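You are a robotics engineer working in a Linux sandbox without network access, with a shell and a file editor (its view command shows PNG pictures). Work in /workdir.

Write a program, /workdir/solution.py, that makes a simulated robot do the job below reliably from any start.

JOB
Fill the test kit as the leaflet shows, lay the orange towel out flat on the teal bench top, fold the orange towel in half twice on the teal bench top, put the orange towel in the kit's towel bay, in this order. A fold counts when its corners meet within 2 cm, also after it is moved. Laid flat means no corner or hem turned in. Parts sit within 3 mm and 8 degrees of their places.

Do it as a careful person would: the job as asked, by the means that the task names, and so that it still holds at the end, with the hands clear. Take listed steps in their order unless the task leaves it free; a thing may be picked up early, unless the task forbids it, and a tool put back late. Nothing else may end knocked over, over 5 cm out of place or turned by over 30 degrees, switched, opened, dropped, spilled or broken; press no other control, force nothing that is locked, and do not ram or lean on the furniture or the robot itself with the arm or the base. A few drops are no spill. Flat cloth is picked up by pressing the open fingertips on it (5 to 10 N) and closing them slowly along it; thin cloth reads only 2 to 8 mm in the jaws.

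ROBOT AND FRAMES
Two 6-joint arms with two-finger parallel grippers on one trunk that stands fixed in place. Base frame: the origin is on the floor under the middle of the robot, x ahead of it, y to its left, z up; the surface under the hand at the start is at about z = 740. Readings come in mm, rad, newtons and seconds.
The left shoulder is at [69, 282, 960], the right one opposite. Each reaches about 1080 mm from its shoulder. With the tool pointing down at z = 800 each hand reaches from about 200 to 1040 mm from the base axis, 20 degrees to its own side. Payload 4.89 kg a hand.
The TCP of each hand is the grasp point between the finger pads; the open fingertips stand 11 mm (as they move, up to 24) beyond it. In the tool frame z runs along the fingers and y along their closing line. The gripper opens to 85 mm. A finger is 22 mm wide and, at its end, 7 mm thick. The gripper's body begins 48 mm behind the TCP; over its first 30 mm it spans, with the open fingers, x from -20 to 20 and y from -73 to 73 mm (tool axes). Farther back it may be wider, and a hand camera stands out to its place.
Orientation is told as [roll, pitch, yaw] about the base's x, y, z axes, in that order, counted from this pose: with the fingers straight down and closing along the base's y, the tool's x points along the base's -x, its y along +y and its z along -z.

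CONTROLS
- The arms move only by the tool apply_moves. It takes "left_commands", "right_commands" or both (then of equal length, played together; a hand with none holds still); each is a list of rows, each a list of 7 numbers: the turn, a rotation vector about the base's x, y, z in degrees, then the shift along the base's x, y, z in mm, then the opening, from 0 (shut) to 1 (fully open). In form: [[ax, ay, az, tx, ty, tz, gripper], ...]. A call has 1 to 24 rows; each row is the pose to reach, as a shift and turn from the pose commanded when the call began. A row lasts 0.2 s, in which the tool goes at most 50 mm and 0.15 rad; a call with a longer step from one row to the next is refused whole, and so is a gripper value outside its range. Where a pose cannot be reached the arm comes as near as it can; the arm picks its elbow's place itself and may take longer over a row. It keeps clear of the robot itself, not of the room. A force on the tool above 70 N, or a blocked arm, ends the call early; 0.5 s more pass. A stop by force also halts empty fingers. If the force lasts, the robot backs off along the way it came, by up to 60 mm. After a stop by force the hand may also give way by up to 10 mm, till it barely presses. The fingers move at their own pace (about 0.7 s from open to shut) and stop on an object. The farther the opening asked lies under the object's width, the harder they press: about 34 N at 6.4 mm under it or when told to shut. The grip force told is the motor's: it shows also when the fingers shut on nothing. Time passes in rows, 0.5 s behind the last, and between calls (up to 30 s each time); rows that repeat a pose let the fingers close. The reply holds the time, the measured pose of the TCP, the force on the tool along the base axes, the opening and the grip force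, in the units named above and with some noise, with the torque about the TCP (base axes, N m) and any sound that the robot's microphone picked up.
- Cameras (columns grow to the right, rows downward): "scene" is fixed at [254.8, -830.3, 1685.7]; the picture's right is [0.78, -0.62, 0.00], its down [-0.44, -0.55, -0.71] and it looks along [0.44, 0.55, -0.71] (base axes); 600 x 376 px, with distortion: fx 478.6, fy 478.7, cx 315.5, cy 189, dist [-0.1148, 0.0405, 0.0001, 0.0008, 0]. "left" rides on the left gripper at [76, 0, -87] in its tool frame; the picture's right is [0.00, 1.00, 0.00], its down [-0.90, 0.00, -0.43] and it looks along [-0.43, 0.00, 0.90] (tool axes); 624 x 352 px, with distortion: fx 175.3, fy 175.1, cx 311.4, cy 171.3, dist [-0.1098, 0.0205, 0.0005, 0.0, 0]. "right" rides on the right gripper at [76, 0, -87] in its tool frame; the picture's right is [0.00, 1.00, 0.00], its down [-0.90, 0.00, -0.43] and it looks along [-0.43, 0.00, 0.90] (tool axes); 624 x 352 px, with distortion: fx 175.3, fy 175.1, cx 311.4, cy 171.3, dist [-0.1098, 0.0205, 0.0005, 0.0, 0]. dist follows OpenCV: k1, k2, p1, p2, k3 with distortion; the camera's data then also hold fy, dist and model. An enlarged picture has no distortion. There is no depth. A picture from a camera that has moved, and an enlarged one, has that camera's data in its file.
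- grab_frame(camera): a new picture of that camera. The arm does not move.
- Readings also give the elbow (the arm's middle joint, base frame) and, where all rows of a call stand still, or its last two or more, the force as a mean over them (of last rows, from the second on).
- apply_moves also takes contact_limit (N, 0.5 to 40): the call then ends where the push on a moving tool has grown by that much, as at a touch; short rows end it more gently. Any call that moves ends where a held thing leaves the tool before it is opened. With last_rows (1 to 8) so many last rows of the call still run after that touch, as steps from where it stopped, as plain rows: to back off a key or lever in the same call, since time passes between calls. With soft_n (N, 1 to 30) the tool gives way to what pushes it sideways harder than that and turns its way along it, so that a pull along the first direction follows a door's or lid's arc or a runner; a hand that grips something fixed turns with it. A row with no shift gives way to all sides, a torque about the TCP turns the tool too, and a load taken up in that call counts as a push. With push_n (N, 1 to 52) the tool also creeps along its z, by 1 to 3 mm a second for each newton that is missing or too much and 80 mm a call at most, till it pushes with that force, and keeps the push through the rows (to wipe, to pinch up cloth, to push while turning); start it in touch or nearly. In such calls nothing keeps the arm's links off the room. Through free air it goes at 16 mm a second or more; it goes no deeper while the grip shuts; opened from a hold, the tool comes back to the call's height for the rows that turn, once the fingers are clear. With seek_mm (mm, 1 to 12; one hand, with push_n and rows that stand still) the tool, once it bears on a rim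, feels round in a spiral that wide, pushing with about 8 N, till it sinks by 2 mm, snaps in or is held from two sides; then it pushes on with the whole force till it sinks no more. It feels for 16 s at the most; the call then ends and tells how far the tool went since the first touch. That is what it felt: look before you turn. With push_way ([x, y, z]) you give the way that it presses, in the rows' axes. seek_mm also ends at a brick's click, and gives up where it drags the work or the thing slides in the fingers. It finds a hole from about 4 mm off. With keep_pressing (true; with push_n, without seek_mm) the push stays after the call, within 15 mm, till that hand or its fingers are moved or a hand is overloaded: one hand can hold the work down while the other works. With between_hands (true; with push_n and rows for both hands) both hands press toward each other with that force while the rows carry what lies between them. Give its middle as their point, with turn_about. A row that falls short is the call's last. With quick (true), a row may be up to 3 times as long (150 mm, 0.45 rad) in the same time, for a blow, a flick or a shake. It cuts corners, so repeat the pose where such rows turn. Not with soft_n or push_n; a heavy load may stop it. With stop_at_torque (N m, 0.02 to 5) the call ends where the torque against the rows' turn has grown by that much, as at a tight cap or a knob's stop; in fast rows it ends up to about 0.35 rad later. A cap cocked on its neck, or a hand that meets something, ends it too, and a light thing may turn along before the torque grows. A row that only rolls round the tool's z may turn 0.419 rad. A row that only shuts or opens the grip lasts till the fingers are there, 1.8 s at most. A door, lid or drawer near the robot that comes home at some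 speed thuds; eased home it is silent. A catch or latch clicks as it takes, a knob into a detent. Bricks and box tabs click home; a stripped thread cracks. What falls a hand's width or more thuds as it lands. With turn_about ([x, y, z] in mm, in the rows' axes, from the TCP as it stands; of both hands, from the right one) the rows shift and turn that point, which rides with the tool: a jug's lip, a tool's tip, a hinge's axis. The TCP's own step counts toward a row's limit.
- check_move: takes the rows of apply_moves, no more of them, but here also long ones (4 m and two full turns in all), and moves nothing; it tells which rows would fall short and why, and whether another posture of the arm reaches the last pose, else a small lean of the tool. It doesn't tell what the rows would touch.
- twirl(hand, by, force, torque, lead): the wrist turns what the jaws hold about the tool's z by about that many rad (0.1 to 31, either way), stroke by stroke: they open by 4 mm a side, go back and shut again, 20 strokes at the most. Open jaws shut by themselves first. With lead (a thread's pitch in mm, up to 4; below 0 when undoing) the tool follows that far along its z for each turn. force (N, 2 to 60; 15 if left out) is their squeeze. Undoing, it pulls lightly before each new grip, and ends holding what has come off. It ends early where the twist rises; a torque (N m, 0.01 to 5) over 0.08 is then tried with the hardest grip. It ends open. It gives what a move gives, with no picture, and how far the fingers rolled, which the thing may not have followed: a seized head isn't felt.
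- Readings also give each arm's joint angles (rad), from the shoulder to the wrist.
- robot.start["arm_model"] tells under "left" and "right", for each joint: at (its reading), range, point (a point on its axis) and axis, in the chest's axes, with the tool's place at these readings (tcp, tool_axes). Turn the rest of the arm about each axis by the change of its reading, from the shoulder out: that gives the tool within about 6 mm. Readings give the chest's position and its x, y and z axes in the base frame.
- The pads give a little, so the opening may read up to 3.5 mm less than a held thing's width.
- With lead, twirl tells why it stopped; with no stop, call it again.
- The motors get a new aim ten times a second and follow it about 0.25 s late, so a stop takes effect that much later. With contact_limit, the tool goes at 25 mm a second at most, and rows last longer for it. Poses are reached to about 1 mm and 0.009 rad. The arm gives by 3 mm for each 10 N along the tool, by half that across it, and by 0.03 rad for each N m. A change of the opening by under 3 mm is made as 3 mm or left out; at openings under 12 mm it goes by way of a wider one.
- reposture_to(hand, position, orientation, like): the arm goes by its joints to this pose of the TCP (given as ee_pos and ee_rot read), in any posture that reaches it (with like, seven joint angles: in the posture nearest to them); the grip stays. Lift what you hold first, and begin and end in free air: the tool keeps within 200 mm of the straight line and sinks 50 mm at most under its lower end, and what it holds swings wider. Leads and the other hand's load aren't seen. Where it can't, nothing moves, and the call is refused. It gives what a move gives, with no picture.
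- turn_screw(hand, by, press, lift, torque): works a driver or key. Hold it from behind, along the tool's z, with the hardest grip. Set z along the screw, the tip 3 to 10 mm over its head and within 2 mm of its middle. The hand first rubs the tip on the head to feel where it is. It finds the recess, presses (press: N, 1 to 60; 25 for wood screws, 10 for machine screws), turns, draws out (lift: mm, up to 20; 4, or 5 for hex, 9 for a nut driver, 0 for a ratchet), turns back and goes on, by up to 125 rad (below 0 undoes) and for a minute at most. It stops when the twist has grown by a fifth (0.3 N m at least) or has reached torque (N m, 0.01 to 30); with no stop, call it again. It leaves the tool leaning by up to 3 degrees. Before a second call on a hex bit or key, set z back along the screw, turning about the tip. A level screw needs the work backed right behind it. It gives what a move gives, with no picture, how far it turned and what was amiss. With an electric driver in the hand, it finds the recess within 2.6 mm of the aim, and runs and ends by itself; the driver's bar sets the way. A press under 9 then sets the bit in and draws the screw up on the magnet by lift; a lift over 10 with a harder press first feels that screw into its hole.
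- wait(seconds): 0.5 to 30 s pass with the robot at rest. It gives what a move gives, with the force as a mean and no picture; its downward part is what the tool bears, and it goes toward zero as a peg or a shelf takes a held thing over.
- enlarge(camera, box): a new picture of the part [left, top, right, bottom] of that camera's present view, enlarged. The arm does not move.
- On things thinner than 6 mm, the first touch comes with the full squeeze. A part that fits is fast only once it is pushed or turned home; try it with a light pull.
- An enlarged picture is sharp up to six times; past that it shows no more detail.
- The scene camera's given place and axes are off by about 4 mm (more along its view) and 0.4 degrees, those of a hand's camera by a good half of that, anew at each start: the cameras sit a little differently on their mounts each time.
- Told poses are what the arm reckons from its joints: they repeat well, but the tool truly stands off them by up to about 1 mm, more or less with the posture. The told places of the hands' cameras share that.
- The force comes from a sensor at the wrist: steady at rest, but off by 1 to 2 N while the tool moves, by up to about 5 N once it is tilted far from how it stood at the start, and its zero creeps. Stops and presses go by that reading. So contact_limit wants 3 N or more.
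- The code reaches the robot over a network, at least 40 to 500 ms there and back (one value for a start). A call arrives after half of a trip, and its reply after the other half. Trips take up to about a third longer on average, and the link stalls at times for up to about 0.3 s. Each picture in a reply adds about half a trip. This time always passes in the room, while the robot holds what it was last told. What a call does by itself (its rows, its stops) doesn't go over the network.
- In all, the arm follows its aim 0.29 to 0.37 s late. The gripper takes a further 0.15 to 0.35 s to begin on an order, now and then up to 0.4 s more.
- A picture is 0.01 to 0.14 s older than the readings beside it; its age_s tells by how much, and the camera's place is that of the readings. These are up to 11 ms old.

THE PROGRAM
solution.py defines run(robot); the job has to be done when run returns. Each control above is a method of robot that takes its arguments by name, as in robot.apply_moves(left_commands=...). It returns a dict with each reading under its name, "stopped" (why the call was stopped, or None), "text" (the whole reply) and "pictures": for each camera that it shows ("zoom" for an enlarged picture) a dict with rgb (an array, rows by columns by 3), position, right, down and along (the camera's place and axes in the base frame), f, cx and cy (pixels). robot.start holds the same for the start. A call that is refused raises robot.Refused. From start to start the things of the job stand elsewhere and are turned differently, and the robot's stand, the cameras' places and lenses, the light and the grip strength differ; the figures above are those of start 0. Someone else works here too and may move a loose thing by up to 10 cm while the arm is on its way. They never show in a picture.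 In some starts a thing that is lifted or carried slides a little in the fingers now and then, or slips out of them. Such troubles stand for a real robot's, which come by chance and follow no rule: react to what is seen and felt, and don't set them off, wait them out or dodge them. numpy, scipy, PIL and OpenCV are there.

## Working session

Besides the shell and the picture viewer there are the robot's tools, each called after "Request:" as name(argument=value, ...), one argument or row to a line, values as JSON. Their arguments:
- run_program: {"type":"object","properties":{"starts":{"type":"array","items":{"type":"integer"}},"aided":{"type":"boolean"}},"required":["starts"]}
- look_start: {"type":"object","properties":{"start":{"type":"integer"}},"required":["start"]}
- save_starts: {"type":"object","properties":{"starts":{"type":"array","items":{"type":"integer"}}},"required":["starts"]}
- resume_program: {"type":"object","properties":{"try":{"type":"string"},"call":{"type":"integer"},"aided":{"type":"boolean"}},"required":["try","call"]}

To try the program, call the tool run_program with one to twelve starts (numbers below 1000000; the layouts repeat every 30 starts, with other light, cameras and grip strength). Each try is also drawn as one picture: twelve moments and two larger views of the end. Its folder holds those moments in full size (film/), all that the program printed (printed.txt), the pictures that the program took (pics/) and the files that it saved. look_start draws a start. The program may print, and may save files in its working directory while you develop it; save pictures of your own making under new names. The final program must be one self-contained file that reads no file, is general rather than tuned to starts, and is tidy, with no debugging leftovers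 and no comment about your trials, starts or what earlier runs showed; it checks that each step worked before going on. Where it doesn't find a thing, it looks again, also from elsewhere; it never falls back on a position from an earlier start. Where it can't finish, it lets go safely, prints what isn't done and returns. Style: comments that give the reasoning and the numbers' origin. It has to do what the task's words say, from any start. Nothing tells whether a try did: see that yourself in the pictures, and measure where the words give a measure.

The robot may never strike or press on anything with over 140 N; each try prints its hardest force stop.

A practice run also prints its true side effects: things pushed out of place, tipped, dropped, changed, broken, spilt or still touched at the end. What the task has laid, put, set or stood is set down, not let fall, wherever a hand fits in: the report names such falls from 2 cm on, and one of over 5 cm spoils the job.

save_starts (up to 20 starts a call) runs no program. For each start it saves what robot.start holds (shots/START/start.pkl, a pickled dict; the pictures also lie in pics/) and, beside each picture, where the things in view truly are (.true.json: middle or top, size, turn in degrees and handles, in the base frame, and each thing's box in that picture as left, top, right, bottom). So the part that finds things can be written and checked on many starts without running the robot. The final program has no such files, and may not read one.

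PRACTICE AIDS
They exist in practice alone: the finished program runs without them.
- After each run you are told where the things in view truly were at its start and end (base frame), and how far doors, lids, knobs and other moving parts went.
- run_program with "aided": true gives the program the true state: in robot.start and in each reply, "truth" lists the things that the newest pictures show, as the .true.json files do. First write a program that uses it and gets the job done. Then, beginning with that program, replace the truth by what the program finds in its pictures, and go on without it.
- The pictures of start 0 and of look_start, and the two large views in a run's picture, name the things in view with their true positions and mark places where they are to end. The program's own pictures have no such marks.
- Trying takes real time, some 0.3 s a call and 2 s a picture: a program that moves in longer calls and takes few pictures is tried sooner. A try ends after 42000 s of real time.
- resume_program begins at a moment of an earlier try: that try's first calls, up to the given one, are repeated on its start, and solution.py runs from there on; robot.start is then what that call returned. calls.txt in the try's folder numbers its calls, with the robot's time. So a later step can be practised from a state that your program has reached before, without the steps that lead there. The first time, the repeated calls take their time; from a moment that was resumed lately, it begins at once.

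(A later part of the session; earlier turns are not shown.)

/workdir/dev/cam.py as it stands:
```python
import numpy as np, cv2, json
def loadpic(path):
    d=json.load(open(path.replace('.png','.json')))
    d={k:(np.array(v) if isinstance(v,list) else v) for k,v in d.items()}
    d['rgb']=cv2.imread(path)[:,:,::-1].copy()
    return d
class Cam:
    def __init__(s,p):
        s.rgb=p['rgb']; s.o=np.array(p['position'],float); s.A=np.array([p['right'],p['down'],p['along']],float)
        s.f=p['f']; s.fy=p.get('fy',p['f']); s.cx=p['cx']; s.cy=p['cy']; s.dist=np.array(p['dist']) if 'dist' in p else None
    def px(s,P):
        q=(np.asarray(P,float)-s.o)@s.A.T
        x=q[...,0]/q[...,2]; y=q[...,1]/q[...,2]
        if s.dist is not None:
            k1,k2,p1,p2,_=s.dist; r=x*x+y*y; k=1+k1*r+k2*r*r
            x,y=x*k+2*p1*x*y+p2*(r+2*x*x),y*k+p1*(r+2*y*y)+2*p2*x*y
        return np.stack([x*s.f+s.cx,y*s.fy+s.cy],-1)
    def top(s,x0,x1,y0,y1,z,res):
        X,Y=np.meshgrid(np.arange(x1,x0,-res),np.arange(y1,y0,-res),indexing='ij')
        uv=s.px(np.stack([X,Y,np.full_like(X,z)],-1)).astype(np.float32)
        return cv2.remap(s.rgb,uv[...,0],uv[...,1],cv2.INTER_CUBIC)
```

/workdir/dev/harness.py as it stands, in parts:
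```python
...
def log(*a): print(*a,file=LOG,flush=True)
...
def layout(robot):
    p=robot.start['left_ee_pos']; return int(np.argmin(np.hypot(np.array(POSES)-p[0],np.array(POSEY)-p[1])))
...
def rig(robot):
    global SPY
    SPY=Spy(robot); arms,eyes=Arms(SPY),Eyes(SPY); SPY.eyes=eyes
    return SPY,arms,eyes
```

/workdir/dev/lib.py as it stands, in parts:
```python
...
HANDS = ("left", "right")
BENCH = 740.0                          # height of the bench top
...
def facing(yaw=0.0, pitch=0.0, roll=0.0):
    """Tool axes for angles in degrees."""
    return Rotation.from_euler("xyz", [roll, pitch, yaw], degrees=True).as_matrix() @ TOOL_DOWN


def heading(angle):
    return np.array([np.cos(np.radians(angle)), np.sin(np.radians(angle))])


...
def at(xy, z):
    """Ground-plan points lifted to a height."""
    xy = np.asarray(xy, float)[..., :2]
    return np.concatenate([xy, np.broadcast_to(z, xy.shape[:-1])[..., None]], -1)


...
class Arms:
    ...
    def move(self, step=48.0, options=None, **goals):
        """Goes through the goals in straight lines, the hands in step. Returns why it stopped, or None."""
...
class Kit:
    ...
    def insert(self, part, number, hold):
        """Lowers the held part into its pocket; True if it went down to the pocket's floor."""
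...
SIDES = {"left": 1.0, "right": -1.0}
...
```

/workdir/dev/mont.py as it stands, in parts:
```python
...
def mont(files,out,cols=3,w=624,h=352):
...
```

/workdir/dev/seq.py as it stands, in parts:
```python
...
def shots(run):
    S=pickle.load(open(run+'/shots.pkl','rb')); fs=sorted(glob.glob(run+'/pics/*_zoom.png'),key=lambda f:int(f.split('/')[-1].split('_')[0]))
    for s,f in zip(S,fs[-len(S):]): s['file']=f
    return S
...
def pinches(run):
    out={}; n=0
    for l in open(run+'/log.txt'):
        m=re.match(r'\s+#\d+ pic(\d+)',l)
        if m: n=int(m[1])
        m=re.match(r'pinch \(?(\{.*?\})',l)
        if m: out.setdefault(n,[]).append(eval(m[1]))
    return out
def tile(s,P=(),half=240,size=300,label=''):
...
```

```bash
cd /workdir && cat dev/seq.py dev/mock.py dev/build.py; ls runs | tail -30; cat runs/013_start15/log.txt | tail -120 | cut -c1-260
```

```text
import sys,glob,pickle,re; sys.path.insert(0,'/workdir/dev')
from cam import loadpic; from lib import *; from mont import mont
def shots(run):
    S=pickle.load(open(run+'/shots.pkl','rb')); fs=sorted(glob.glob(run+'/pics/*_zoom.png'),key=lambda f:int(f.split('/')[-1].split('_')[0]))
    for s,f in zip(S,fs[-len(S):]): s['file']=f
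    return S
def view(s):
    p=loadpic(s['file']); b=p['rgb'][coloured(p['rgb'],'teal')>0]
    return View(p,s['mount'],TEAL/np.median(b[::7],axis=0) if len(b)>20000 else 1.0)
def corners(s):
    t=[t for t in s['truth'] if t['name']=='orange towel']; return np.array(t[0]['own_corners'],float) if t else None
def pinches(run):
    out={}; n=0
    for l in open(run+'/log.txt'):
        m=re.match(r'\s+#\d+ pic(\d+)',l)
        if m: n=int(m[1])
        m=re.match(r'pinch \(?(\{.*?\})',l)
        if m: out.setdefault(n,[]).append(eval(m[1]))
    return out
def tile(s,P=(),half=240,size=300,label=''):
    v=view(s); C=corners(s); sh=find_towel(v)
    c=(sh.outline.min(0)+sh.outline.max(0))/2 if sh else v.place[:2]
    pl=Plan(v,c-half,c+half,742,2*half/size); im=np.ascontiguousarray(pl.rgb[::-1,:,::-1])
    px=lambda p:(int(pl.cell(p)[0]),int(im.shape[0]-1-pl.cell(p)[1]))
    if C is not None:
        for k,p in enumerate(C): cv2.circle(im,px(p),2,(255,0,0),-1); cv2.putText(im,str(k),px(p),0,0.45,(255,255,255),1)
    for d in P:
        for h,p in d.items(): cv2.circle(im,px(np.array(p)),5,(0,255,255) if h=='left' else (0,255,0),1)
    cv2.putText(im,label,(2,12),0,0.4,(0,255,255),1)
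    return im
if __name__=='__main__':
    cols=int(sys.argv[1]); ims=[]
    for run in sys.argv[2:]:
        S=shots(run); P=pinches(run); row=[]
        idx=[i for i,s in enumerate(S) if s['tag']=='observe' or (i==len(S)-1 and s['tag']=='')]
        for i,j in zip(idx,idx[1:]+[len(S)]):
            row.append(tile(S[i],sum([P.get(k,[]) for k in range(i,j)],[]),label=run.split('start')[-1]+f' p{i}'))
        while len(row)%cols: row.append(np.zeros((300,300,3),np.uint8))
        ims+=row
    mont(ims,'/workdir/out/a.png',cols,300,300)
"""kinematic mock: python3 dev/mock.py  (runs solution.py in /tmp/mock)"""
import os,sys,runpy,numpy as np,cv2,pickle
from scipy.spatial.transform import Rotation as R
D=np.diag([-1.,1,-1])
class Refused(Exception): pass
class Mock:
    Refused=Refused
    def __init__(s,states,start=3):
        s.start=pickle.load(open(f'/workdir/shots/{start}/start.pkl','rb')); s.t=0; s.states=states; s.k=0
        s.p={h:np.array(s.start[h+'_ee_pos'],float) for h in('left','right')}; s.a={h:D.copy() for h in s.p}; s.w={h:85. for h in s.p}; s.held=False
    def rep(s,st=None):
        r={'t':round(s.t,1),'stopped':st,'text':''}
        for h in s.p:
            r[h+'_ee_pos']=s.p[h].round(1).tolist(); r[h+'_ee_rot']=R.from_matrix(s.a[h]@D.T).as_euler('xyz').tolist(); r[h+'_force']=[0,0,0]; r[h+'_torque']=[0,0,0]
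            r[h+'_grip_width']=max(s.w[h],3.0); r[h+'_grip_force']=30 if s.w[h]<3 else 0
        return r
    def apply_moves(s,**k):
        st=None; n=set()
        for h in s.p:
            rows=k.get(h+'_commands')
            if rows is None: continue
            rows=np.array(rows,float); n.add(len(rows)); assert 1<=len(rows)<=24 and len(n)==1 and np.isfinite(rows).all()
            prev=np.zeros(7)
            for r in rows:
                turn=(R.from_rotvec(r[:3],degrees=True)*R.from_rotvec(prev[:3],degrees=True).inv()).magnitude(); d=np.linalg.norm(r[3:6]-prev[3:6])
                if d>50 or turn>(0.419 if d==0 else 0.15): raise Refused(f'{h} {d} {turn}')
                prev=r
            if 'contact_limit' in k and len(rows)>8: prev=rows[5]; st='force'
            s.p[h]=s.p[h]+prev[3:6]; s.a[h]=R.from_rotvec(prev[:3],degrees=True).as_matrix()@s.a[h]; s.w[h]=prev[6]*85
            if 'push_n' in k: s.p[h][2]=764
            if s.p[h][2]<750: print('LOW',h,s.p[h])
        held=min(s.w.values())<2
        if k.get('push_n')==4: s.k+=1
        if s.held and not held: s.k=min(s.k+1,len(s.states)-1)
        s.held=held; s.t+=0.2*n.pop()+0.7
        return s.rep(st)
    def wait(s,seconds): return s.rep()
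    def enlarge(s,camera,box):
        A=s.a[camera]; o=s.p[camera]+A@[76,0,-87]; ax=np.array([[0,1,0],[-.903,0,-.43],[-.43,0,.903]])@A.T
        z=624/(box[2]-box[0]); f=175.3*z; cx=(311.4-box[0])*z; cy=(171.3-box[1])*z; H=int((box[3]-box[1])*z)
        u,v=np.meshgrid(np.arange(624),np.arange(H)); rays=np.stack([(u-cx)/f,(v-cy)/f,np.ones(u.shape)],-1)@ax
        P=(o+rays*((742-o[2])/np.minimum(rays[...,2],-1e-3))[...,None])[...,:2].astype(np.float32)
        world=np.full((1600,1400,3),120,np.uint8); world[800-710:800+470,410:1090]=(78,130,128)
        poly=np.array(s.states[s.k],float); cv2.fillPoly(world,[(poly+(0,800)).astype(np.int32)],(205,100,30))
        im=cv2.remap(world,P[...,0],P[...,1]+800,cv2.INTER_LINEAR)
        tr=[{'name':'orange towel','own_corners':np.c_[poly[:4],[741]*4].tolist(),'lies_open':1,'top_z':742}]
        return {'truth':tr,'pictures':{'zoom':dict(rgb=im,position=o,right=ax[0],down=ax[1],along=ax[2],f=f,cx=cx,cy=cy)}}
STATES=[[(480,80),(700,70),(720,190),(470,200)],[(400,-120),(630,-120),(630,180),(400,180)],[(440,-120),(740,-120),(740,180),(440,180)],
        [(440,-120),(590,-120),(590,180),(440,180)],[(440,-120),(590,-120),(590,30),(440,30)],[(600,-515),(740,-515),(740,-375),(600,-375)]]
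os.makedirs('/tmp/mock',exist_ok=True); os.chdir('/tmp/mock')
for start in map(int,sys.argv[1:] or [3]):
    g=runpy.run_path('/workdir/solution.py'); g=g['run'].__globals__
    def cal(self,*a,**k): self.case=g['Case']((536.5,-445),0)
    g['Kit'].calibrate=cal; g['Kit'].fill=cal; g['Kit'].locate_case=cal; g['Kit'].check=lambda s:None
    m=Mock(STATES,start); g['run'](m); print('mock time',round(m.t),'state',m.k)
    if os.path.exists('log.txt'): os.system('grep -A14 Traceback log.txt')
import glob,sys
src=''.join(open(f).read() for f in sorted(glob.glob('/workdir/src/*.py')))
open('/workdir/dev/lib.py','w').write(src)
for f in sys.argv[1:]: src+='\n\n'+open(f).read()
open('/workdir/solution.py','w').write(src)
compile(src,'solution.py','exec')
010_start24
010_start26
010_start27
010_start3
010_start9
011_start18
012_start0
012_start1
012_start10
012_start11
012_start2
012_start3
012_start4
012_start5
012_start6
012_start7
012_start8
012_start9
013_start12
013_start13
013_start14
013_start15
013_start16
013_start17
013_start18
013_start19
013_start20
013_start21
013_start22
013_start23
  #159 t299.7 r1939 n2 R[617.9, -71.1, 780.6] F[0.7, -0.6, -0.7] w1.7  
pinch -> True
  #160 t303.0 r1989 n11 L[750.3, 109.3, 1053.6] F[-0.8, 0.0, 0.0] w4.4 R[750.2, -109.0, 1054.1] F[0.4, -0.2, 0.0] w1.7  
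  #161 t305.2 r2018 n22 contact_limit=3 L[750.4, 129.6, 1053.9] F[-0.5, -1.6, 0.2] w4.4 R[750.6, -129.2, 1054.4] F[0.1, 1.0, 0.0] w1.7 stopped in row 8 (left hand): the force on the tool changed by as much as was asked; the commanded pose now li 
  #162 pic38 right [[752, 131, 1059], [772, -49, 975], [758, -143, 844], [724, 127, 822]] open 0.11 top 1067.0
  #163 t309.1 r2074 n13 L[460.3, 126.8, 829.2] F[-0.7, -0.1, 0.3] w4.4 R[460.3, -126.9, 829.1] F[0.5, 0.1, 0.3] w1.7  
trails_whole ({'left': [584.5, 152.7], 'right': [618.3, -70.7]}, {'left': -76.35, 'right': 94.42}, {'left': 64.0, 'right': 46.0}) [460.5, 0.0] 
  #164 pic39 left [[462, 129, 835], [479, -50, 748], [575, -158, 741], [579, 132, 741]] open 0.46 top 842.0
trails_whole -> False
  #165 t310.9 r2101 n3 L[450.7, 127.2, 770.0] F[-0.7, -1.2, 0.8] w4.4 R[450.4, -126.7, 769.2] F[0.0, 1.4, 0.9] w1.7  
  #166 pic40 right [[452, 129, 775], [475, -55, 742], [564, -167, 741], [577, 126, 741]] open 0.49 top 783.0
  #167 t313.0 r2134 n1 L[450.7, 127.4, 770.0] F[-0.5, 0.5, 0.1] w50.0 R[450.3, -126.7, 769.3] F[0.5, -0.4, 0.0] w50.0  
  #168 t314.5 r2147 n3 L[450.5, 127.3, 838.9] F[-0.6, 0.0, -0.1] w50.0 R[450.6, -126.7, 838.5] F[-0.1, -0.3, -0.3] w50.0  
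observe 
  #169 t317.7 r2156 n12 L[450.0, 330.7, 1049.6] F[-0.9, 0.0, 0.1] w85.3 R[570.6, 0.1, 1079.3] F[-0.1, -0.4, -0.6] w84.8  
  #170 pic41 right [[456, 149, 766], [475, -42, 742], [556, -163, 741], [577, 126, 741]] open 0.51 top 773.0
observe -> Shape
share 0.483 sides [288. 146. 288. 134.] front 405.37657663169205 [([414.0, -124.0], 93, 1.9), ([424.0, 135.0], 122, 0.5), ([455.0, 166.0], 51, 8.7), ([575.0, 125.0], 90, 1.2), ([555.0, -163.0], 92, 1.1)]
spread ({'left': [540.7, 103.7], 'right': [522.4, -139.0]}, {'left': -80.55, 'right': 75.81}, {'left': 46.0, 'right': 46.0}) 
pinch ({'left': [540.7, 103.7], 'right': [522.4, -139.0]}, {'left': -80.55, 'right': 75.81}, {'left': 46.0, 'right': 46.0}) 
  #171 t321.2 r2169 n10 L[540.7, 104.0, 854.2] F[-1.0, 1.3, 0.1] w46.0 R[522.3, -138.9, 853.8] F[0.5, -0.2, 0.1] w46.0  
  #172 t322.4 r2174 n2 L[540.5, 104.8, 768.3] F[-0.5, 0.1, 0.7] w46.0 R[522.4, -139.1, 767.6] F[0.2, 0.2, -0.6] w46.0  
  #173 t336.1 r2330 n8 push_n=8 L[541.2, 103.7, 765.8] F[-0.4, 1.4, 7.8] w2.3 R[523.1, -138.8, 766.1] F[1.4, -1.1, 6.8] w2.3  
  #174 t337.4 r2344 n2 L[540.3, 103.9, 780.8] F[-1.1, 0.6, 0.4] w2.3 R[521.6, -139.0, 780.1] F[0.3, -0.1, -0.8] w2.3  
pinch -> True
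  #175 t340.6 r2394 n12 L[750.3, 117.8, 1054.3] F[-1.3, -0.3, 0.4] w2.3 R[750.5, -117.9, 1054.3] F[0.7, -0.8, -0.2] w2.3  
  #176 t342.6 r2421 n20 contact_limit=3 L[749.9, 132.9, 1054.2] F[-0.8, -2.3, 0.1] w2.3 R[750.4, -133.2, 1054.8] F[0.3, 2.6, 0.2] w2.3 stopped in row 6 (left hand): the force on the tool changed by as much as was asked; the commanded pose now li 
  #177 pic42 right [[732, 130, 799], [733, -130, 796], [762, -147, 1015], [754, 147, 1011]] open 0.09 top 1047.0
  #178 t346.3 r2473 n13 L[460.8, 131.0, 828.7] F[-1.1, 0.6, 0.6] w2.3 R[459.9, -130.4, 828.8] F[1.0, -0.4, -0.1] w2.3  
trails_whole ({'left': [540.7, 103.7], 'right': [522.4, -139.0]}, {'left': -80.55, 'right': 75.81}, {'left': 46.0, 'right': 46.0}) [460.4, 0.0] 
  #179 pic43 left [[634, 113, 741], [653, -125, 753], [471, -144, 789], [465, 146, 786]] open 0.65 top 822.0
trails_whole -> True
  #180 t348.5 r2504 n5 L[377.8, 131.3, 772.0] F[-0.6, 0.1, 1.0] w2.3 R[377.2, -130.8, 771.6] F[0.4, -1.1, -0.3] w2.3  
  #181 pic44 right [[592, 122, 741], [596, -125, 753], [391, -145, 736], [393, 146, 739]] open 0.75 top 766.0
  #182 t350.6 r2530 n1 L[377.9, 131.4, 772.1] F[-0.4, 0.6, 0.6] w50.4 R[377.3, -131.1, 772.0] F[0.4, -0.7, -0.3] w50.4  
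  #183 t352.0 r2541 n3 L[377.6, 131.3, 839.1] F[-0.7, 1.3, 0.1] w50.4 R[377.2, -131.3, 838.9] F[0.4, -0.4, -0.3] w50.4  
observe 
  #184 t355.3 r2552 n12 L[450.1, 330.5, 1050.1] F[-0.9, 0.3, 0.6] w85.3 R[570.4, -0.2, 1079.8] F[0.1, -0.7, -0.3] w85.3  
  #185 pic45 right [[591, 123, 741], [596, -125, 753], [395, -142, 649], [385, 149, 647]] open 0.69 top 758.0
observe -> Shape
share 0.626 sides [269. 199. 293. 197.] front 406.1711320240121 [([400.0, -142.0], 91, 1.7), ([394.0, 151.0], 90, 2.4), ([591.0, 139.0], 104, 1.5), ([598.0, -130.0], 97, 2.6)]
pull_in Shape 
  #186 t358.8 r2564 n11 L[568.6, 107.0, 853.5] F[-0.9, 1.0, 0.3] w19.9 R[574.7, -96.9, 853.3] F[0.9, -0.8, -0.3] w19.9  
  #187 t360.0 r2570 n2 L[568.0, 107.3, 771.2] F[-1.2, -0.2, 1.1] w19.9 R[574.6, -96.8, 770.5] F[0.4, -0.9, -0.2] w19.9  
  #188 t362.9 r2601 n10 push_n=4 L[703.1, 107.1, 764.1] F[-3.8, 0.6, 4.6] w19.9 R[710.6, -97.6, 765.8] F[-0.8, -0.5, 5.1] w20.4  
observe 
  #189 t366.4 r2621 n13 L[450.5, 334.2, 1048.3] F[-1.2, 0.2, 0.5] w85.3 R[599.9, 5.0, 1078.9] F[0.2, -1.4, -0.2] w85.3  
  #190 pic46 right [[645, 120, 741], [718, -119, 753], [448, -214, 741], [373, 68, 709]] open 0.98 top 758.0
observe -> Shape
share 0.928 sides [273. 289. 290. 263.] front 405.7754579371456 [([449.0, -214.0], 93, 1.6), ([386.0, 76.0], 107, 3.6), ([641.0, 137.0], 103, 2.0), ([724.0, -123.0], 96, 2.5)]
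pull_in Shape 
  #191 t370.2 r2642 n11 L[623.5, 100.5, 852.1] F[-1.1, 0.8, 0.8] w19.5 R[686.0, -105.4, 852.4] F[0.2, -0.8, 0.0] w19.9  
  #192 t371.4 r2651 n2 L[623.7, 100.4, 769.5] F[-0.7, 0.4, 1.4] w19.5 R[686.7, -105.0, 770.0] F[0.1, -0.1, 0.3] w19.9  
  #193 t373.1 r2671 n4 push_n=4 L[663.5, 100.1, 766.9] F[-1.3, 0.7, 1.3] w19.5 R[726.3, -104.5, 766.2] F[-1.5, -1.2, 5.9] w19.9  
observe 
  #194 t376.7 r2699 n13 L[449.5, 330.5, 1049.1] F[-1.0, 0.2, 0.0] w85.3 R[600.6, -34.1, 1077.2] F[1.1, -0.5, -0.3] w85.3  
  #195 pic47 right [[669, 121, 741], [748, -118, 753], [476, -218, 741], [381, 64, 737]] open 1.0 top 758.0
observe -> Shape
share 0.947 sides [273. 294. 296. 291.] front 405.8686472551824 [([477.0, -218.0], 91, 1.6), ([383.0, 63.0], 95, 1.9), ([663.0, 137.0], 100, 2.4), ([754.0, -121.0], 94, 2.7)]
FLAT 4
first_fold Shape 
pinch ({'left': [528.2, 84.8], 'right': [610.3, -154.2]}, {'left': -71.05, 'right': 108.95}, {'left': 46.0, 'right': 46.0}) 2.0 
  #196 t380.9 r2721 n14 L[528.0, 84.4, 853.6] F[-1.5, 0.2, 1.1] w46.4 R[610.7, -154.8, 851.5] F[0.7, 0.0, -0.4] w46.0  
  #197 t382.2 r2729 n2 L[528.2, 84.6, 767.6] F[-0.7, -0.1, 0.8] w46.4 R[610.5, -154.9, 766.0] F[0.0, -0.5, -0.5] w46.0  
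  #198 t397.1 r2909 n8 push_n=8 L[528.5, 84.9, 765.8] F[-0.1, 1.9, 7.7] w2.3 R[611.3, -154.2, 766.0] F[0.8, -0.7, 8.0] w2.3  
  #199 t398.3 r2934 n2 L[527.5, 84.7, 780.7] F[-1.0, 0.6, 0.1] w2.3 R[609.6, -154.3, 780.4] F[0.0, -0.5, -0.8] w2.3  
pinch -> True
  #200 t402.4 r2993 n16 L[751.1, 126.8, 925.9] F[-1.3, 0.2, 0.3] w2.3 R[750.8, -127.4, 926.1] F[-0.1, -0.5, -0.1] w2.3  
  #201 pic48 right [[739, 134, 776], [751, -139, 776], [734, -144, 773], [735, 153, 773]] open 0.08 top 919.0
  #202 t406.6 r3068 n13 L[481.3, 126.1, 772.9] F[-1.4, 1.2, 1.3] w2.3 R[480.3, -126.9, 773.4] F[0.5, -0.6, -0.2] w2.3  
  #203 pic49 right [[616, 143, 743], [615, -138, 755], [617, -144, 741], [618, 153, 741]] open 0.49 top 767.0
  #204 t408.4 r3095 n1 L[481.0, 127.3, 772.5] F[-1.3, 1.0, 0.2] w26.5 R[480.4, -126.9, 773.4] F[0.6, -0.6, -0.4] w26.5  
  #205 t410.2 r3110 n5 L[450.7, 126.9, 842.8] F[-2.1, 1.2, 0.0] w26.5 R[450.2, -127.2, 842.9] F[0.2, -1.3, -0.1] w26.5  
first_fold -> True
observe 
  #206 t413.7 r3122 n13 L[450.2, 330.0, 1050.2] F[-0.9, 0.8, -0.2] w85.3 R[565.2, -0.9, 1079.7] F[0.3, -0.5, -0.8] w85.3  
  #207 pic50 right [[616, 143, 743], [615, -138, 755], [617, -144, 741], [618, 153, 741]] open 0.51 top 761.0
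observe -> Shape
share 0.491 sides [295. 146. 299. 137.] front 404.77884186147776 [([473.0, -144.0], 90, 1.2), ([476.0, 154.0], 88, 1.0), ([613.0, 152.0], 116, 0.2), ([618.0, -144.0], 101, 2.2)]
  #208 pic51 right [[616, 143, 743], [615, -138, 755], [617, -144, 741], [618, 153, 741]] open 0.51 top 761.0
second_fold Shape 
pinch ({'right': [545.1, 4.5]}, {'right': 0.11}, {'right': 78.0}) 5.0 
  #209 t416.4 r3136 n5 L[450.3, 455.1, 1050.2] F[-0.7, -0.1, 0.9] w85.3 R[544.4, 4.1, 853.7] F[1.0, -0.6, 0.1] w78.3  
  #210 t417.7 r3141 n2 R[544.6, 4.2, 762.9] F[0.7, 0.0, 0.4] w78.3  
  #211 t428.1 r3325 n13 push_n=8 R[545.0, 4.4, 766.3] F[0.7, -1.5, 6.9] w7.1  
  #212 t429.4 r3350 n2 R[544.8, 4.4, 783.6] F[0.2, -1.0, -0.8] w6.3  
pinch -> True
  #213 t432.4 r3405 n11 R[545.1, 109.6, 909.6] F[0.0, -1.6, -0.2] w6.3  
  #214 pic52 right [[622, 85, 785], [564, 73, 776], [613, 83, 765], [612, 86, 762]] open 0.11 top 913.0
  #215 t436.1 r3467 n13 R[545.1, -160.5, 779.2] F[0.1, -0.9, 0.4] w6.3  
  #216 pic53 right [[641, -71, 741], [596, -71, 741], [634, -52, 741], [633, -47, 742]] open 0.24 top 780.0
  #217 t438.1 r3489 n1 R[545.1, -160.3, 779.2] F[0.0, -0.7, -0.1] w35.3  
  #218 t439.9 r3497 n5 R[545.0, -190.4, 848.6] F[0.7, -1.2, -0.9] w35.3  
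second_fold -> True
observe 
  #219 t442.2 r3504 n7 L[450.4, 330.0, 1049.8] F[-0.6, 1.1, 0.7] w85.3 R[559.9, -90.3, 1080.5] F[-0.2, -0.8, -0.2] w85.3  
  #220 pic54 right [[642, -68, 742], [596, -70, 741], [636, -49, 741], [636, -44, 742]] open 0.25 top 778.0
observe -> Shape
share 0.235 sides [153. 122. 155. 127.] front 404.66985661679246 [([466.0, -149.0], 104, 2.0), ([515.0, -2.0], 84, 2.9), ([635.0, -46.0], 93, 1.6), ([648.0, -79.0], 88, 2.9), ([582.0, -189.0], 98, 1.9)]
  #221 pic55 right [[642, -68, 742], [596, -70, 741], [636, -49, 741], [636, -44, 742]] open 0.25 top 778.0
stow Shape 
pinch ({'right': [538.9, -127.0]}, {'right': -19.47}, {'right': 78.0}) 10.0 
  #222 t444.9 r3514 n5 L[450.3, 330.3, 1049.8] F[-0.5, 1.0, 0.0] w85.3 R[539.3, -127.7, 854.3] F[0.3, -0.4, 0.4] w78.3  
  #223 t446.2 r3523 n2 R[539.1, -127.7, 768.0] F[0.5, -0.7, 0.9] w78.3  
  #224 t457.9 r3729 n13 push_n=8 R[539.5, -127.1, 769.9] F[1.2, -0.7, 7.6] w8.0  
  #225 t459.3 r3761 n2 R[538.2, -127.7, 788.7] F[0.6, -0.8, -0.7] w7.1  
pinch -> True
  #226 t461.2 r3794 n5 R[546.9, -102.7, 890.0] F[0.0, -0.6, -0.6] w7.1  
  #227 pic56 right [[621, -128, 803], [556, -102, 804], [599, -131, 785], [608, -123, 786]] open 0.1 top 903.0
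  #228 t466.4 r3892 n20 R[674.7, -448.1, 778.9] F[0.4, -1.5, 1.5] w7.1  
  #229 pic57 right [[758, -384, 751], [688, -411, 745], [749, -379, 745], [751, -377, 747]] open 0.16 top 792.0
  #230 t468.7 r3931 n1 R[674.3, -447.6, 777.7] F[0.3, -1.0, 0.4] w78.3  
  #231 t470.1 r3943 n3 R[673.9, -447.5, 839.0] F[0.6, -0.5, -0.7] w78.3  
stow -> True
observe 
  #232 t472.2 r3948 n6 L[450.3, 330.3, 1049.9] F[-1.3, 0.4, 0.5] w85.3 R[688.9, -450.3, 1080.4] F[0.4, -0.9, -0.6] w85.3  
  #233 pic58 right [[759, -359, 751], [691, -392, 745], [751, -355, 745], [753, -353, 747]] open 0.24 top 781.0
observe -> Shape
share 0.257 sides [133. 149. 148. 163.] front 784.2817671175387 [([613.0, -489.0], 97, 2.8), ([613.0, -341.0], 92, 2.7), ([709.0, -344.0], 152, 0.5), ([737.0, -345.0], 179, 0.0), ([775.0, -361.0], 98, 3.5), ([775.0, -453.0], 142, 1.0), ([762.0, -494.0], 95, 2.
  #234 pic59 right [[759, -359, 751], [691, -392, 745], [751, -355, 745], [753, -353, 747]] open 0.24 top 781.0
```

```bash
cd /workdir && cat > dev/t5.py <<'EOF'
import sys; sys.path.insert(0,'/workdir/dev')
from seq import *
ims=[]
for run in sorted(glob.glob('runs/012_*'))+sorted(glob.glob('runs/013_*')):
    S=shots(run); P=pinches(run)
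    idx=[i for i,s in enumerate(S) if s['tag']=='observe']
    if not idx: continue
    i=idx[0]; ims.append(tile(S[i],[],half=150,size=260,label=run.split('/')[-1]))
mont(ims,'/workdir/out/a.png',6,260,260)
EOF
python3 dev/build.py >/dev/null; python3 dev/t5.py; ls runs/013_start13; cat runs/013_start13/printed.txt; grep -n -B3 -A8 "left the tool" runs/013_start13/log.txt runs/013_start20/log.txt | cut -c1-250
```

```text
calls.txt
film
film.png
log.txt
pics
printed.txt
shots.pkl
solution.py
ERR
runs/013_start13/log.txt-115-  #68 t103.7 r403 n1 R[459.2, -4.9, 783.4] F[-0.3, 0.2, 0.6] w18.4  
runs/013_start13/log.txt-116-take -> 43.08
runs/013_start13/log.txt-117-aim_at_pocket ('medium', [459.9, -4.8], 14) 4 16.0 43.08 
runs/013_start13/log.txt:118:  #69 t105.8 r413 n11 R[432.7, -214.6, 836.1] F[-0.1, 0.6, -0.6] w0.0 stopped in row 7 (right hand): the held thing left the tool; the commanded pose is now the measured one 
runs/013_start13/log.txt-119-aim_at_pocket -> False
runs/013_start13/log.txt-120-  #70 t107.5 r419 n1 R[432.6, -214.4, 880.0] F[0.3, 0.5, -0.7] w85.2  
runs/013_start13/log.txt-121-  #71 pic19 right [[534, 209, 741], [609, 166, 750], [422, 135, 741], [432, 255, 741]] open 0.3 top 797.0
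runs/013_start13/log.txt-122-approach medium 
runs/013_start13/log.txt-123-survey adapter 
runs/013_start13/log.txt-124-  #72 t110.3 r428 n8 R[587.2, -104.5, 1130.7] F[0.0, 0.4, 0.1] w85.2  
runs/013_start13/log.txt-125-  #73 pic20 right [[534, 209, 741], [609, 166, 750], [422, 135, 741], [432, 255, 741]] open 0.3 top 797.0
runs/013_start13/log.txt-126-  #74 t113.1 r438 n8 R[406.0, -92.6, 844.9] F[0.4, 0.5, -0.2] w34.4  
--
runs/013_start20/log.txt-101-  #62 t119.0 r499 n1 R[565.0, 121.8, 783.2] F[-0.8, -0.1, 0.9] w22.0  
runs/013_start20/log.txt-102-take -> 42.91
runs/013_start20/log.txt-103-aim_at_pocket ('large', [565.6, 121.8], 42) 3 -64.0 42.91 
runs/013_start20/log.txt:104:  #63 t120.9 r507 n14 R[527.3, -37.4, 836.4] F[-0.6, 0.0, 0.4] w0.0 stopped in row 6 (right hand): the held thing left the tool; the commanded pose is now the measured one 
runs/013_start20/log.txt-105-aim_at_pocket -> False
runs/013_start20/log.txt-106-  #64 t122.5 r512 n1 R[527.1, -37.4, 880.1] F[-0.9, 0.7, -0.4] w84.8  
runs/013_start20/log.txt-107-  #65 pic16 right [[602, 316, 741], [641, 255, 772], [460, 254, 741], [425, 398, 741]] open 0.41 top 787.0
runs/013_start20/log.txt-108-approach large 
runs/013_start20/log.txt-109-survey adapter 
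runs/013_start20/log.txt-110-  #66 t125.0 r523 n8 R[635.7, -7.0, 1129.9] F[-0.8, 0.2, -0.2] w84.8  
runs/013_start20/log.txt-111-  #67 pic17 right [[602, 316, 741], [641, 255, 772], [460, 254, 741], [425, 398, 741]] open 0.41 top 787.0
runs/013_start20/log.txt-112-  #68 t127.5 r533 n7 R[579.7, 39.9, 845.2] F[-0.7, 0.1, 0.1] w34.4  
```

View /workdir/out/a.png

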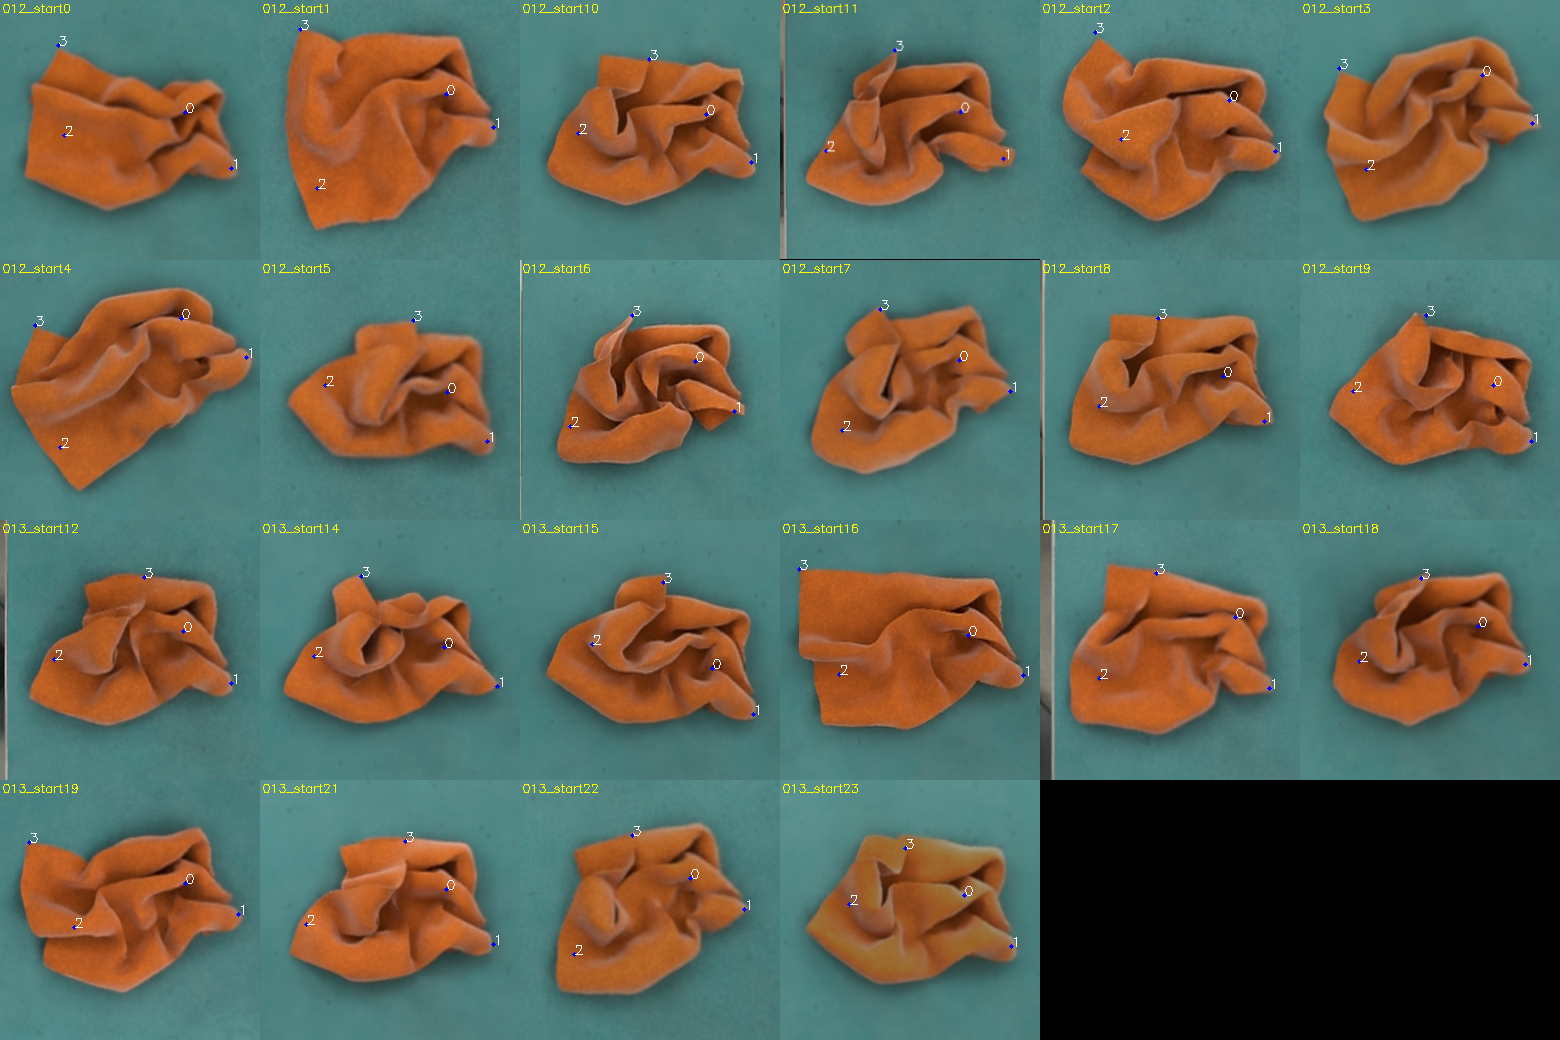

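```bash
cd /workdir && cat > dev/x5.py <<'EOF'
def run(robot):
    spy,arms,eyes=rig(robot); L=layout(robot)
    arms.move(left=(np.array([480,300,1080.]),facing(-45),None),right=(np.array([480,-300,1080.]),facing(45),None))
    def pose(h,mid,span,turn,wr,lean,z):
        s=SIDES[h]
        tilt=Rotation.from_rotvec(at(heading(turn),0.0)*np.radians(-lean*s)).as_matrix()
        axes=tilt@facing(turn+wr)
        tips=at(mid+s*span/2*heading(turn+90),BENCH+z)
        return tips-axes[:,2]*24,axes
    def ok(mid,span,turn,wrs,lean,op,z=5):
        cmd={}
        for h,wr in zip(HANDS,wrs):
            p0,a0=arms.aim[h]; rows=[]
            for sp,tt,ww,ll,zz in ((450,turn/2,(wr-45*-SIDES[h])/2-45*SIDES[h],0,200),(340,turn,wr,lean,100),(span,turn,wr,lean,z)):
                p,a=pose(h,mid,sp,tt,ww,ll,zz)
                rows.append([*Rotation.from_matrix(a@a0.T).as_rotvec(degrees=True).tolist(),*(p-p0).tolist(),op/85])
            cmd[h+'_commands']=rows
        try: t=robot.check_move(**cmd)['text']
        except robot.Refused as e: t='REF '+str(e)
        return 'every row' in t,t
    def least(mid,turn,wrs,lean,op):
        good,t=ok(mid,300,turn,wrs,lean,op)
        if not good: log('  ',mid,turn,wrs,lean,t[:200]); return None
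        lo,hi=20,300
        while hi-lo>6:
            m=(lo+hi)/2; good,t=ok(mid,m,turn,wrs,lean,op)
            if good: hi=m
            else: lo=m; why=t
        return round(hi)
    log('axes',pose('left',np.array([550,0.]),100,0,-90,20,0))
    v=L%4
    mid=[np.array([520,0.]),np.array([520,0.]),np.array([540,230.]),np.array([420,150.])][v]
    if v==0:
        for lean in (0,10,20,30):
            print('lean',lean,[(turn,least(mid,turn,(-90,90),lean,60)) for turn in (0,-30,-60,-90,30,60,90)])
    if v==1:
        for wrs in ((-90,-90),(90,90),(0,0),(-45,45),(-135,135),(-60,60)):
            print(wrs,[(turn,lean,least(mid,turn,wrs,lean,60)) for turn in (0,-60,-90,60,90) for lean in (0,)])
    if v>=2:
        for wrs in ((-90,90),(-45,45),(0,0),(0,90),(-90,0),(-45,90)):
            print(wrs,[(turn,least(mid,turn,wrs,0,60)) for turn in (-60,-90,-110,70,90)])
EOF
python3 dev/build.py dev/harness.py dev/x5.py
```

```text
(no output)
```

Request:
run_program(
  starts=[0,1,2,3],
)

```text
start 0: the program ran to its end; ended at 65 s after 197 calls; force stops 0; side effects: none; picture: runs/014_start0/film.png
truly, at the start (base frame, mm): blue test gauge middle [508.0, 44.0, 755.0], turned -125.0 degrees; green test gauge middle [410.0, -153.0, 755.0], turned -144.0 degrees; red test gauge middle [662.0, -26.0, 755.0], turned -79.0 degrees; small test adapter middle [653.0, 70.0, 756.0], turned -102.0 degrees; test coupling middle [500.0, -47.0, 758.0], turned 111.0 degrees; medium test adapter middle [533.0, -139.0, 756.0], turned -115.0 degrees; test coupling middle [682.0, -179.0, 758.0], turned -141.0 degrees; large test adapter middle [685.0, -119.0, 756.0], turned 107.0 degrees; test coupling middle [589.0, -114.0, 758.0], turned 39.0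 degrees; orange towel middle [544.0, 254.0, 754.0], its own corners [[600.0, 275.0, 741.0], [654.0, 211.0, 745.0], [461.0, 249.0, 741.0], [454.0, 353.0, 741.0]], 34% lying open; teal bench top top [700.0, -20.0, 740.0], turned -90.0 degrees; kit's towel bay top [622.0, -345.0, 744.0], turned -90.0 degrees; test kit leaflet middle [898.0, -186.0, 873.0], turned -90.0 degrees; test kit case middle [558.0, -345.0, 754.0], turned -90.0 degrees
truly, at the end (base frame, mm): blue test gauge middle [508.0, 44.0, 755.0], turned -125.0 degrees; green test gauge middle [410.0, -153.0, 755.0], turned -144.0 degrees; red test gauge middle [662.0, -26.0, 755.0], turned -79.0 degrees; small test adapter middle [653.0, 70.0, 756.0], turned -102.0 degrees; test coupling middle [500.0, -47.0, 758.0], turned 111.0 degrees; medium test adapter middle [533.0, -139.0, 756.0], turned -115.0 degrees; test coupling middle [682.0, -179.0, 758.0], turned -141.0 degrees; large test adapter middle [685.0, -119.0, 756.0], turned 107.0 degrees; test coupling middle [589.0, -114.0, 758.0], turned 39.0 degrees; orange towel middle [544.0, 254.0, 754.0], its own corners [[600.0, 275.0, 741.0], [654.0, 211.0, 745.0], [461.0, 249.0, 741.0], [454.0, 353.0, 741.0]], 34% lying open; teal bench top top [700.0, -20.0, 740.0], turned -90.0 degrees; kit's towel bay top [622.0, -345.0, 744.0], turned -90.0 degrees; test kit case middle [558.0, -345.0, 754.0], turned -90.0 degrees
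lean 0 [(0, 81), (-30, 81), (-60, 94), (-90, 160), (30, 81), (60, 94), (90, 156)]
lean 10 [(0, 24), (-30, 24), (-60, 24), (-90, 59), (30, 24), (60, 24), (90, 55)]
lean 20 [(0, 24), (-30, 24), (-60, 24), (-90, 24), (30, 24), (60, 24), (90, 24)]
lean 30 [(0, 24), (-30, 24), (-60, 24), (-90, 24), (30, 24), (60, 24), (90, 24)]

start 1: the program ran to its end; ended at 35 s after 187 calls; force stops 0; side effects: none; picture: runs/014_start1/film.png
truly, at the start (base frame, mm): blue test gauge middle [652.0, 85.0, 755.0], turned 90.0 degrees; green test gauge middle [481.0, -119.0, 755.0], turned 121.0 degrees; red test gauge middle [544.0, -23.0, 755.0], turned -175.0 degrees; small test adapter middle [346.0, 92.0, 756.0], turned -11.0 degrees; test coupling middle [366.0, -61.0, 758.0], turned 129.0 degrees; medium test adapter middle [457.0, 152.0, 756.0], turned -38.0 degrees; test coupling middle [673.0, -120.0, 758.0], turned 51.0 degrees; large test adapter middle [436.0, -20.0, 756.0], turned -87.0 degrees; test coupling middle [429.0, 61.0, 758.0], turned 89.0 degrees; orange towel middle [522.0, 233.0, 755.0], its own corners [[570.0, 243.0, 741.0], [613.0, 189.0, 746.0], [436.0, 221.0, 741.0], [513.0, 322.0, 744.0]], 30% lying open; teal bench top top [650.0, 30.0, 740.0], turned -90.0 degrees; kit's towel bay top [572.0, -295.0, 744.0], turned -90.0 degrees; test kit leaflet middle [830.0, -134.0, 873.0], turned -88.0 degrees; test kit case middle [508.0, -295.0, 754.0], turned -90.0 degrees
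truly, at the end (base frame, mm): blue test gauge middle [652.0, 85.0, 755.0], turned 90.0 degrees; green test gauge middle [481.0, -119.0, 755.0], turned 121.0 degrees; red test gauge middle [544.0, -23.0, 755.0], turned -175.0 degrees; small test adapter middle [346.0, 92.0, 756.0], turned -11.0 degrees; test coupling middle [366.0, -61.0, 758.0], turned 129.0 degrees; medium test adapter middle [457.0, 152.0, 756.0], turned -38.0 degrees; test coupling middle [673.0, -120.0, 758.0], turned 51.0 degrees; large test adapter middle [436.0, -20.0, 756.0], turned -87.0 degrees; test coupling middle [429.0, 61.0, 758.0], turned 89.0 degrees; orange towel middle [522.0, 233.0, 755.0], its own corners [[570.0, 243.0, 741.0], [613.0, 189.0, 746.0], [436.0, 221.0, 741.0], [513.0, 322.0, 744.0]], 30% lying open; teal bench top top [650.0, 30.0, 740.0], turned -90.0 degrees; kit's towel bay top [572.0, -295.0, 744.0], turned -90.0 degrees; test kit case middle [508.0, -295.0, 754.0], turned -90.0 degrees
(-90, -90) [(0, 0, 81), (-60, 0, None), (-90, 0, 160), (60, 0, 94), (90, 0, 156)]
(90, 90) [(0, 0, 81), (-60, 0, 94), (-90, 0, 156), (60, 0, None), (90, 0, 160)]
(0, 0) [(0, 0, 81), (-60, 0, 94), (-90, 0, 156), (60, 0, 94), (90, 0, 156)]
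(-45, 45) [(0, 0, 81), (-60, 0, 94), (-90, 0, 160), (60, 0, 94), (90, 0, 156)]
(-135, 135) [(0, 0, 81), (-60, 0, 94), (-90, 0, None), (60, 0, 94), (90, 0, None)]
(-60, 60) [(0, 0, 81), (-60, 0, 94), (-90, 0, 160), (60, 0, 94), (90, 0, 156)]

start 2: the program ran to its end; ended at 20 s after 163 calls; force stops 0; side effects: none; picture: runs/014_start2/film.png
truly, at the start (base frame, mm): blue test gauge middle [578.0, -77.0, 755.0], turned 122.0 degrees; green test gauge middle [658.0, -162.0, 755.0], turned -70.0 degrees; red test gauge middle [707.0, -72.0, 755.0], turned -17.0 degrees; small test adapter middle [604.0, 123.0, 756.0], turned -89.0 degrees; test coupling middle [493.0, -144.0, 758.0], turned -46.0 degrees; medium test adapter middle [532.0, 9.0, 756.0], turned 16.0 degrees; test coupling middle [629.0, 22.0, 758.0], turned 11.0 degrees; large test adapter middle [432.0, -47.0, 756.0], turned -84.0 degrees; test coupling middle [635.0, 73.0, 758.0], turned 38.0 degrees; orange towel middle [518.0, 266.0, 756.0], its own corners [[581.0, 296.0, 741.0], [634.0, 237.0, 749.0], [456.0, 250.0, 741.0], [427.0, 374.0, 744.0]], 39% lying open; teal bench top top [700.0, -20.0, 740.0], turned -90.0 degrees; kit's towel bay top [622.0, -345.0, 744.0], turned -90.0 degrees; test kit case middle [558.0, -345.0, 754.0], turned -90.0 degrees; test kit leaflet middle [903.0, -209.0, 873.0], turned -87.0 degrees
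truly, at the end (base frame, mm): blue test gauge middle [578.0, -77.0, 755.0], turned 122.0 degrees; green test gauge middle [658.0, -162.0, 755.0], turned -70.0 degrees; red test gauge middle [707.0, -72.0, 755.0], turned -17.0 degrees; small test adapter middle [604.0, 123.0, 756.0], turned -89.0 degrees; test coupling middle [493.0, -144.0, 758.0], turned -46.0 degrees; medium test adapter middle [532.0, 9.0, 756.0], turned 16.0 degrees; test coupling middle [629.0, 22.0, 758.0], turned 11.0 degrees; large test adapter middle [432.0, -47.0, 756.0], turned -84.0 degrees; test coupling middle [635.0, 73.0, 758.0], turned 38.0 degrees; orange towel middle [518.0, 266.0, 756.0], its own corners [[581.0, 296.0, 741.0], [634.0, 237.0, 749.0], [456.0, 250.0, 741.0], [427.0, 374.0, 744.0]], 39% lying open; teal bench top top [700.0, -20.0, 740.0], turned -90.0 degrees; kit's towel bay top [622.0, -345.0, 744.0], turned -90.0 degrees; test kit case middle [558.0, -345.0, 754.0], turned -90.0 degrees
(-90, 90) [(-60, 151), (-90, 199), (-110, None), (70, 90), (90, None)]
(-45, 45) [(-60, 147), (-90, 199), (-110, 204), (70, 90), (90, None)]
(0, 0) [(-60, 147), (-90, 199), (-110, 204), (70, 77), (90, None)]
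(0, 90) [(-60, 147), (-90, 199), (-110, 204), (70, 77), (90, None)]
(-90, 0) [(-60, 147), (-90, 199), (-110, None), (70, 90), (90, None)]
(-45, 90) [(-60, 147), (-90, 199), (-110, 204), (70, 90), (90, None)]

start 3: the program ran to its end; ended at 60 s after 199 calls; force stops 0; side effects: none; picture: runs/014_start3/film.png
truly, at the start (base frame, mm): blue test gauge middle [688.0, -179.0, 755.0], turned -108.0 degrees; green test gauge middle [569.0, -178.0, 755.0], turned 5.0 degrees; red test gauge middle [601.0, -274.0, 755.0], turned 57.0 degrees; small test adapter middle [809.0, -110.0, 756.0], turned -131.0 degrees; test coupling middle [798.0, -241.0, 758.0], turned 157.0 degrees; medium test adapter middle [470.0, -295.0, 756.0], turned -24.0 degrees; test coupling middle [473.0, -30.0, 758.0], turned -33.0 degrees; large test adapter middle [795.0, -163.0, 756.0], turned -92.0 degrees; test coupling middle [593.0, -27.0, 758.0], turned 95.0 degrees; orange towel middle [568.0, 126.0, 755.0], its own corners [[624.0, 176.0, 741.0], [682.0, 121.0, 765.0], [490.0, 68.0, 741.0], [459.0, 184.0, 741.0]], 40% lying open; teal bench top top [750.0, -120.0, 740.0], turned -90.0 degrees; kit's towel bay top [672.0, -445.0, 744.0], turned -90.0 degrees; test kit case middle [608.0, -445.0, 754.0], turned -90.0 degrees
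truly, at the end (base frame, mm): blue test gauge middle [688.0, -179.0, 755.0], turned -108.0 degrees; green test gauge middle [569.0, -178.0, 755.0], turned 5.0 degrees; red test gauge middle [601.0, -274.0, 755.0], turned 57.0 degrees; small test adapter middle [809.0, -110.0, 756.0], turned -131.0 degrees; test coupling middle [798.0, -241.0, 758.0], turned 157.0 degrees; medium test adapter middle [470.0, -295.0, 756.0], turned -24.0 degrees; test coupling middle [473.0, -30.0, 758.0], turned -33.0 degrees; large test adapter middle [795.0, -163.0, 756.0], turned -92.0 degrees; test coupling middle [593.0, -27.0, 758.0], turned 95.0 degrees; orange towel middle [568.0, 126.0, 755.0], its own corners [[624.0, 176.0, 741.0], [682.0, 121.0, 765.0], [490.0, 68.0, 741.0], [459.0, 184.0, 741.0]], 40% lying open; teal bench top top [750.0, -120.0, 740.0], turned -90.0 degrees; kit's towel bay top [672.0, -445.0, 744.0], turned -90.0 degrees; test kit case middle [608.0, -445.0, 754.0], turned -90.0 degrees
(-90, 90) [(-60, 116), (-90, 182), (-110, None), (70, 77), (90, 108)]
(-45, 45) [(-60, 116), (-90, 182), (-110, 199), (70, 77), (90, 108)]
(0, 0) [(-60, 116), (-90, 182), (-110, 199), (70, 77), (90, 108)]
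(0, 90) [(-60, 116), (-90, 182), (-110, 199), (70, 77), (90, 108)]
(-90, 0) [(-60, 116), (-90, 182), (-110, None), (70, 77), (90, 108)]
(-45, 90) [(-60, 116), (-90, 182), (-110, 199), (70, 77), (90, 108)]
```

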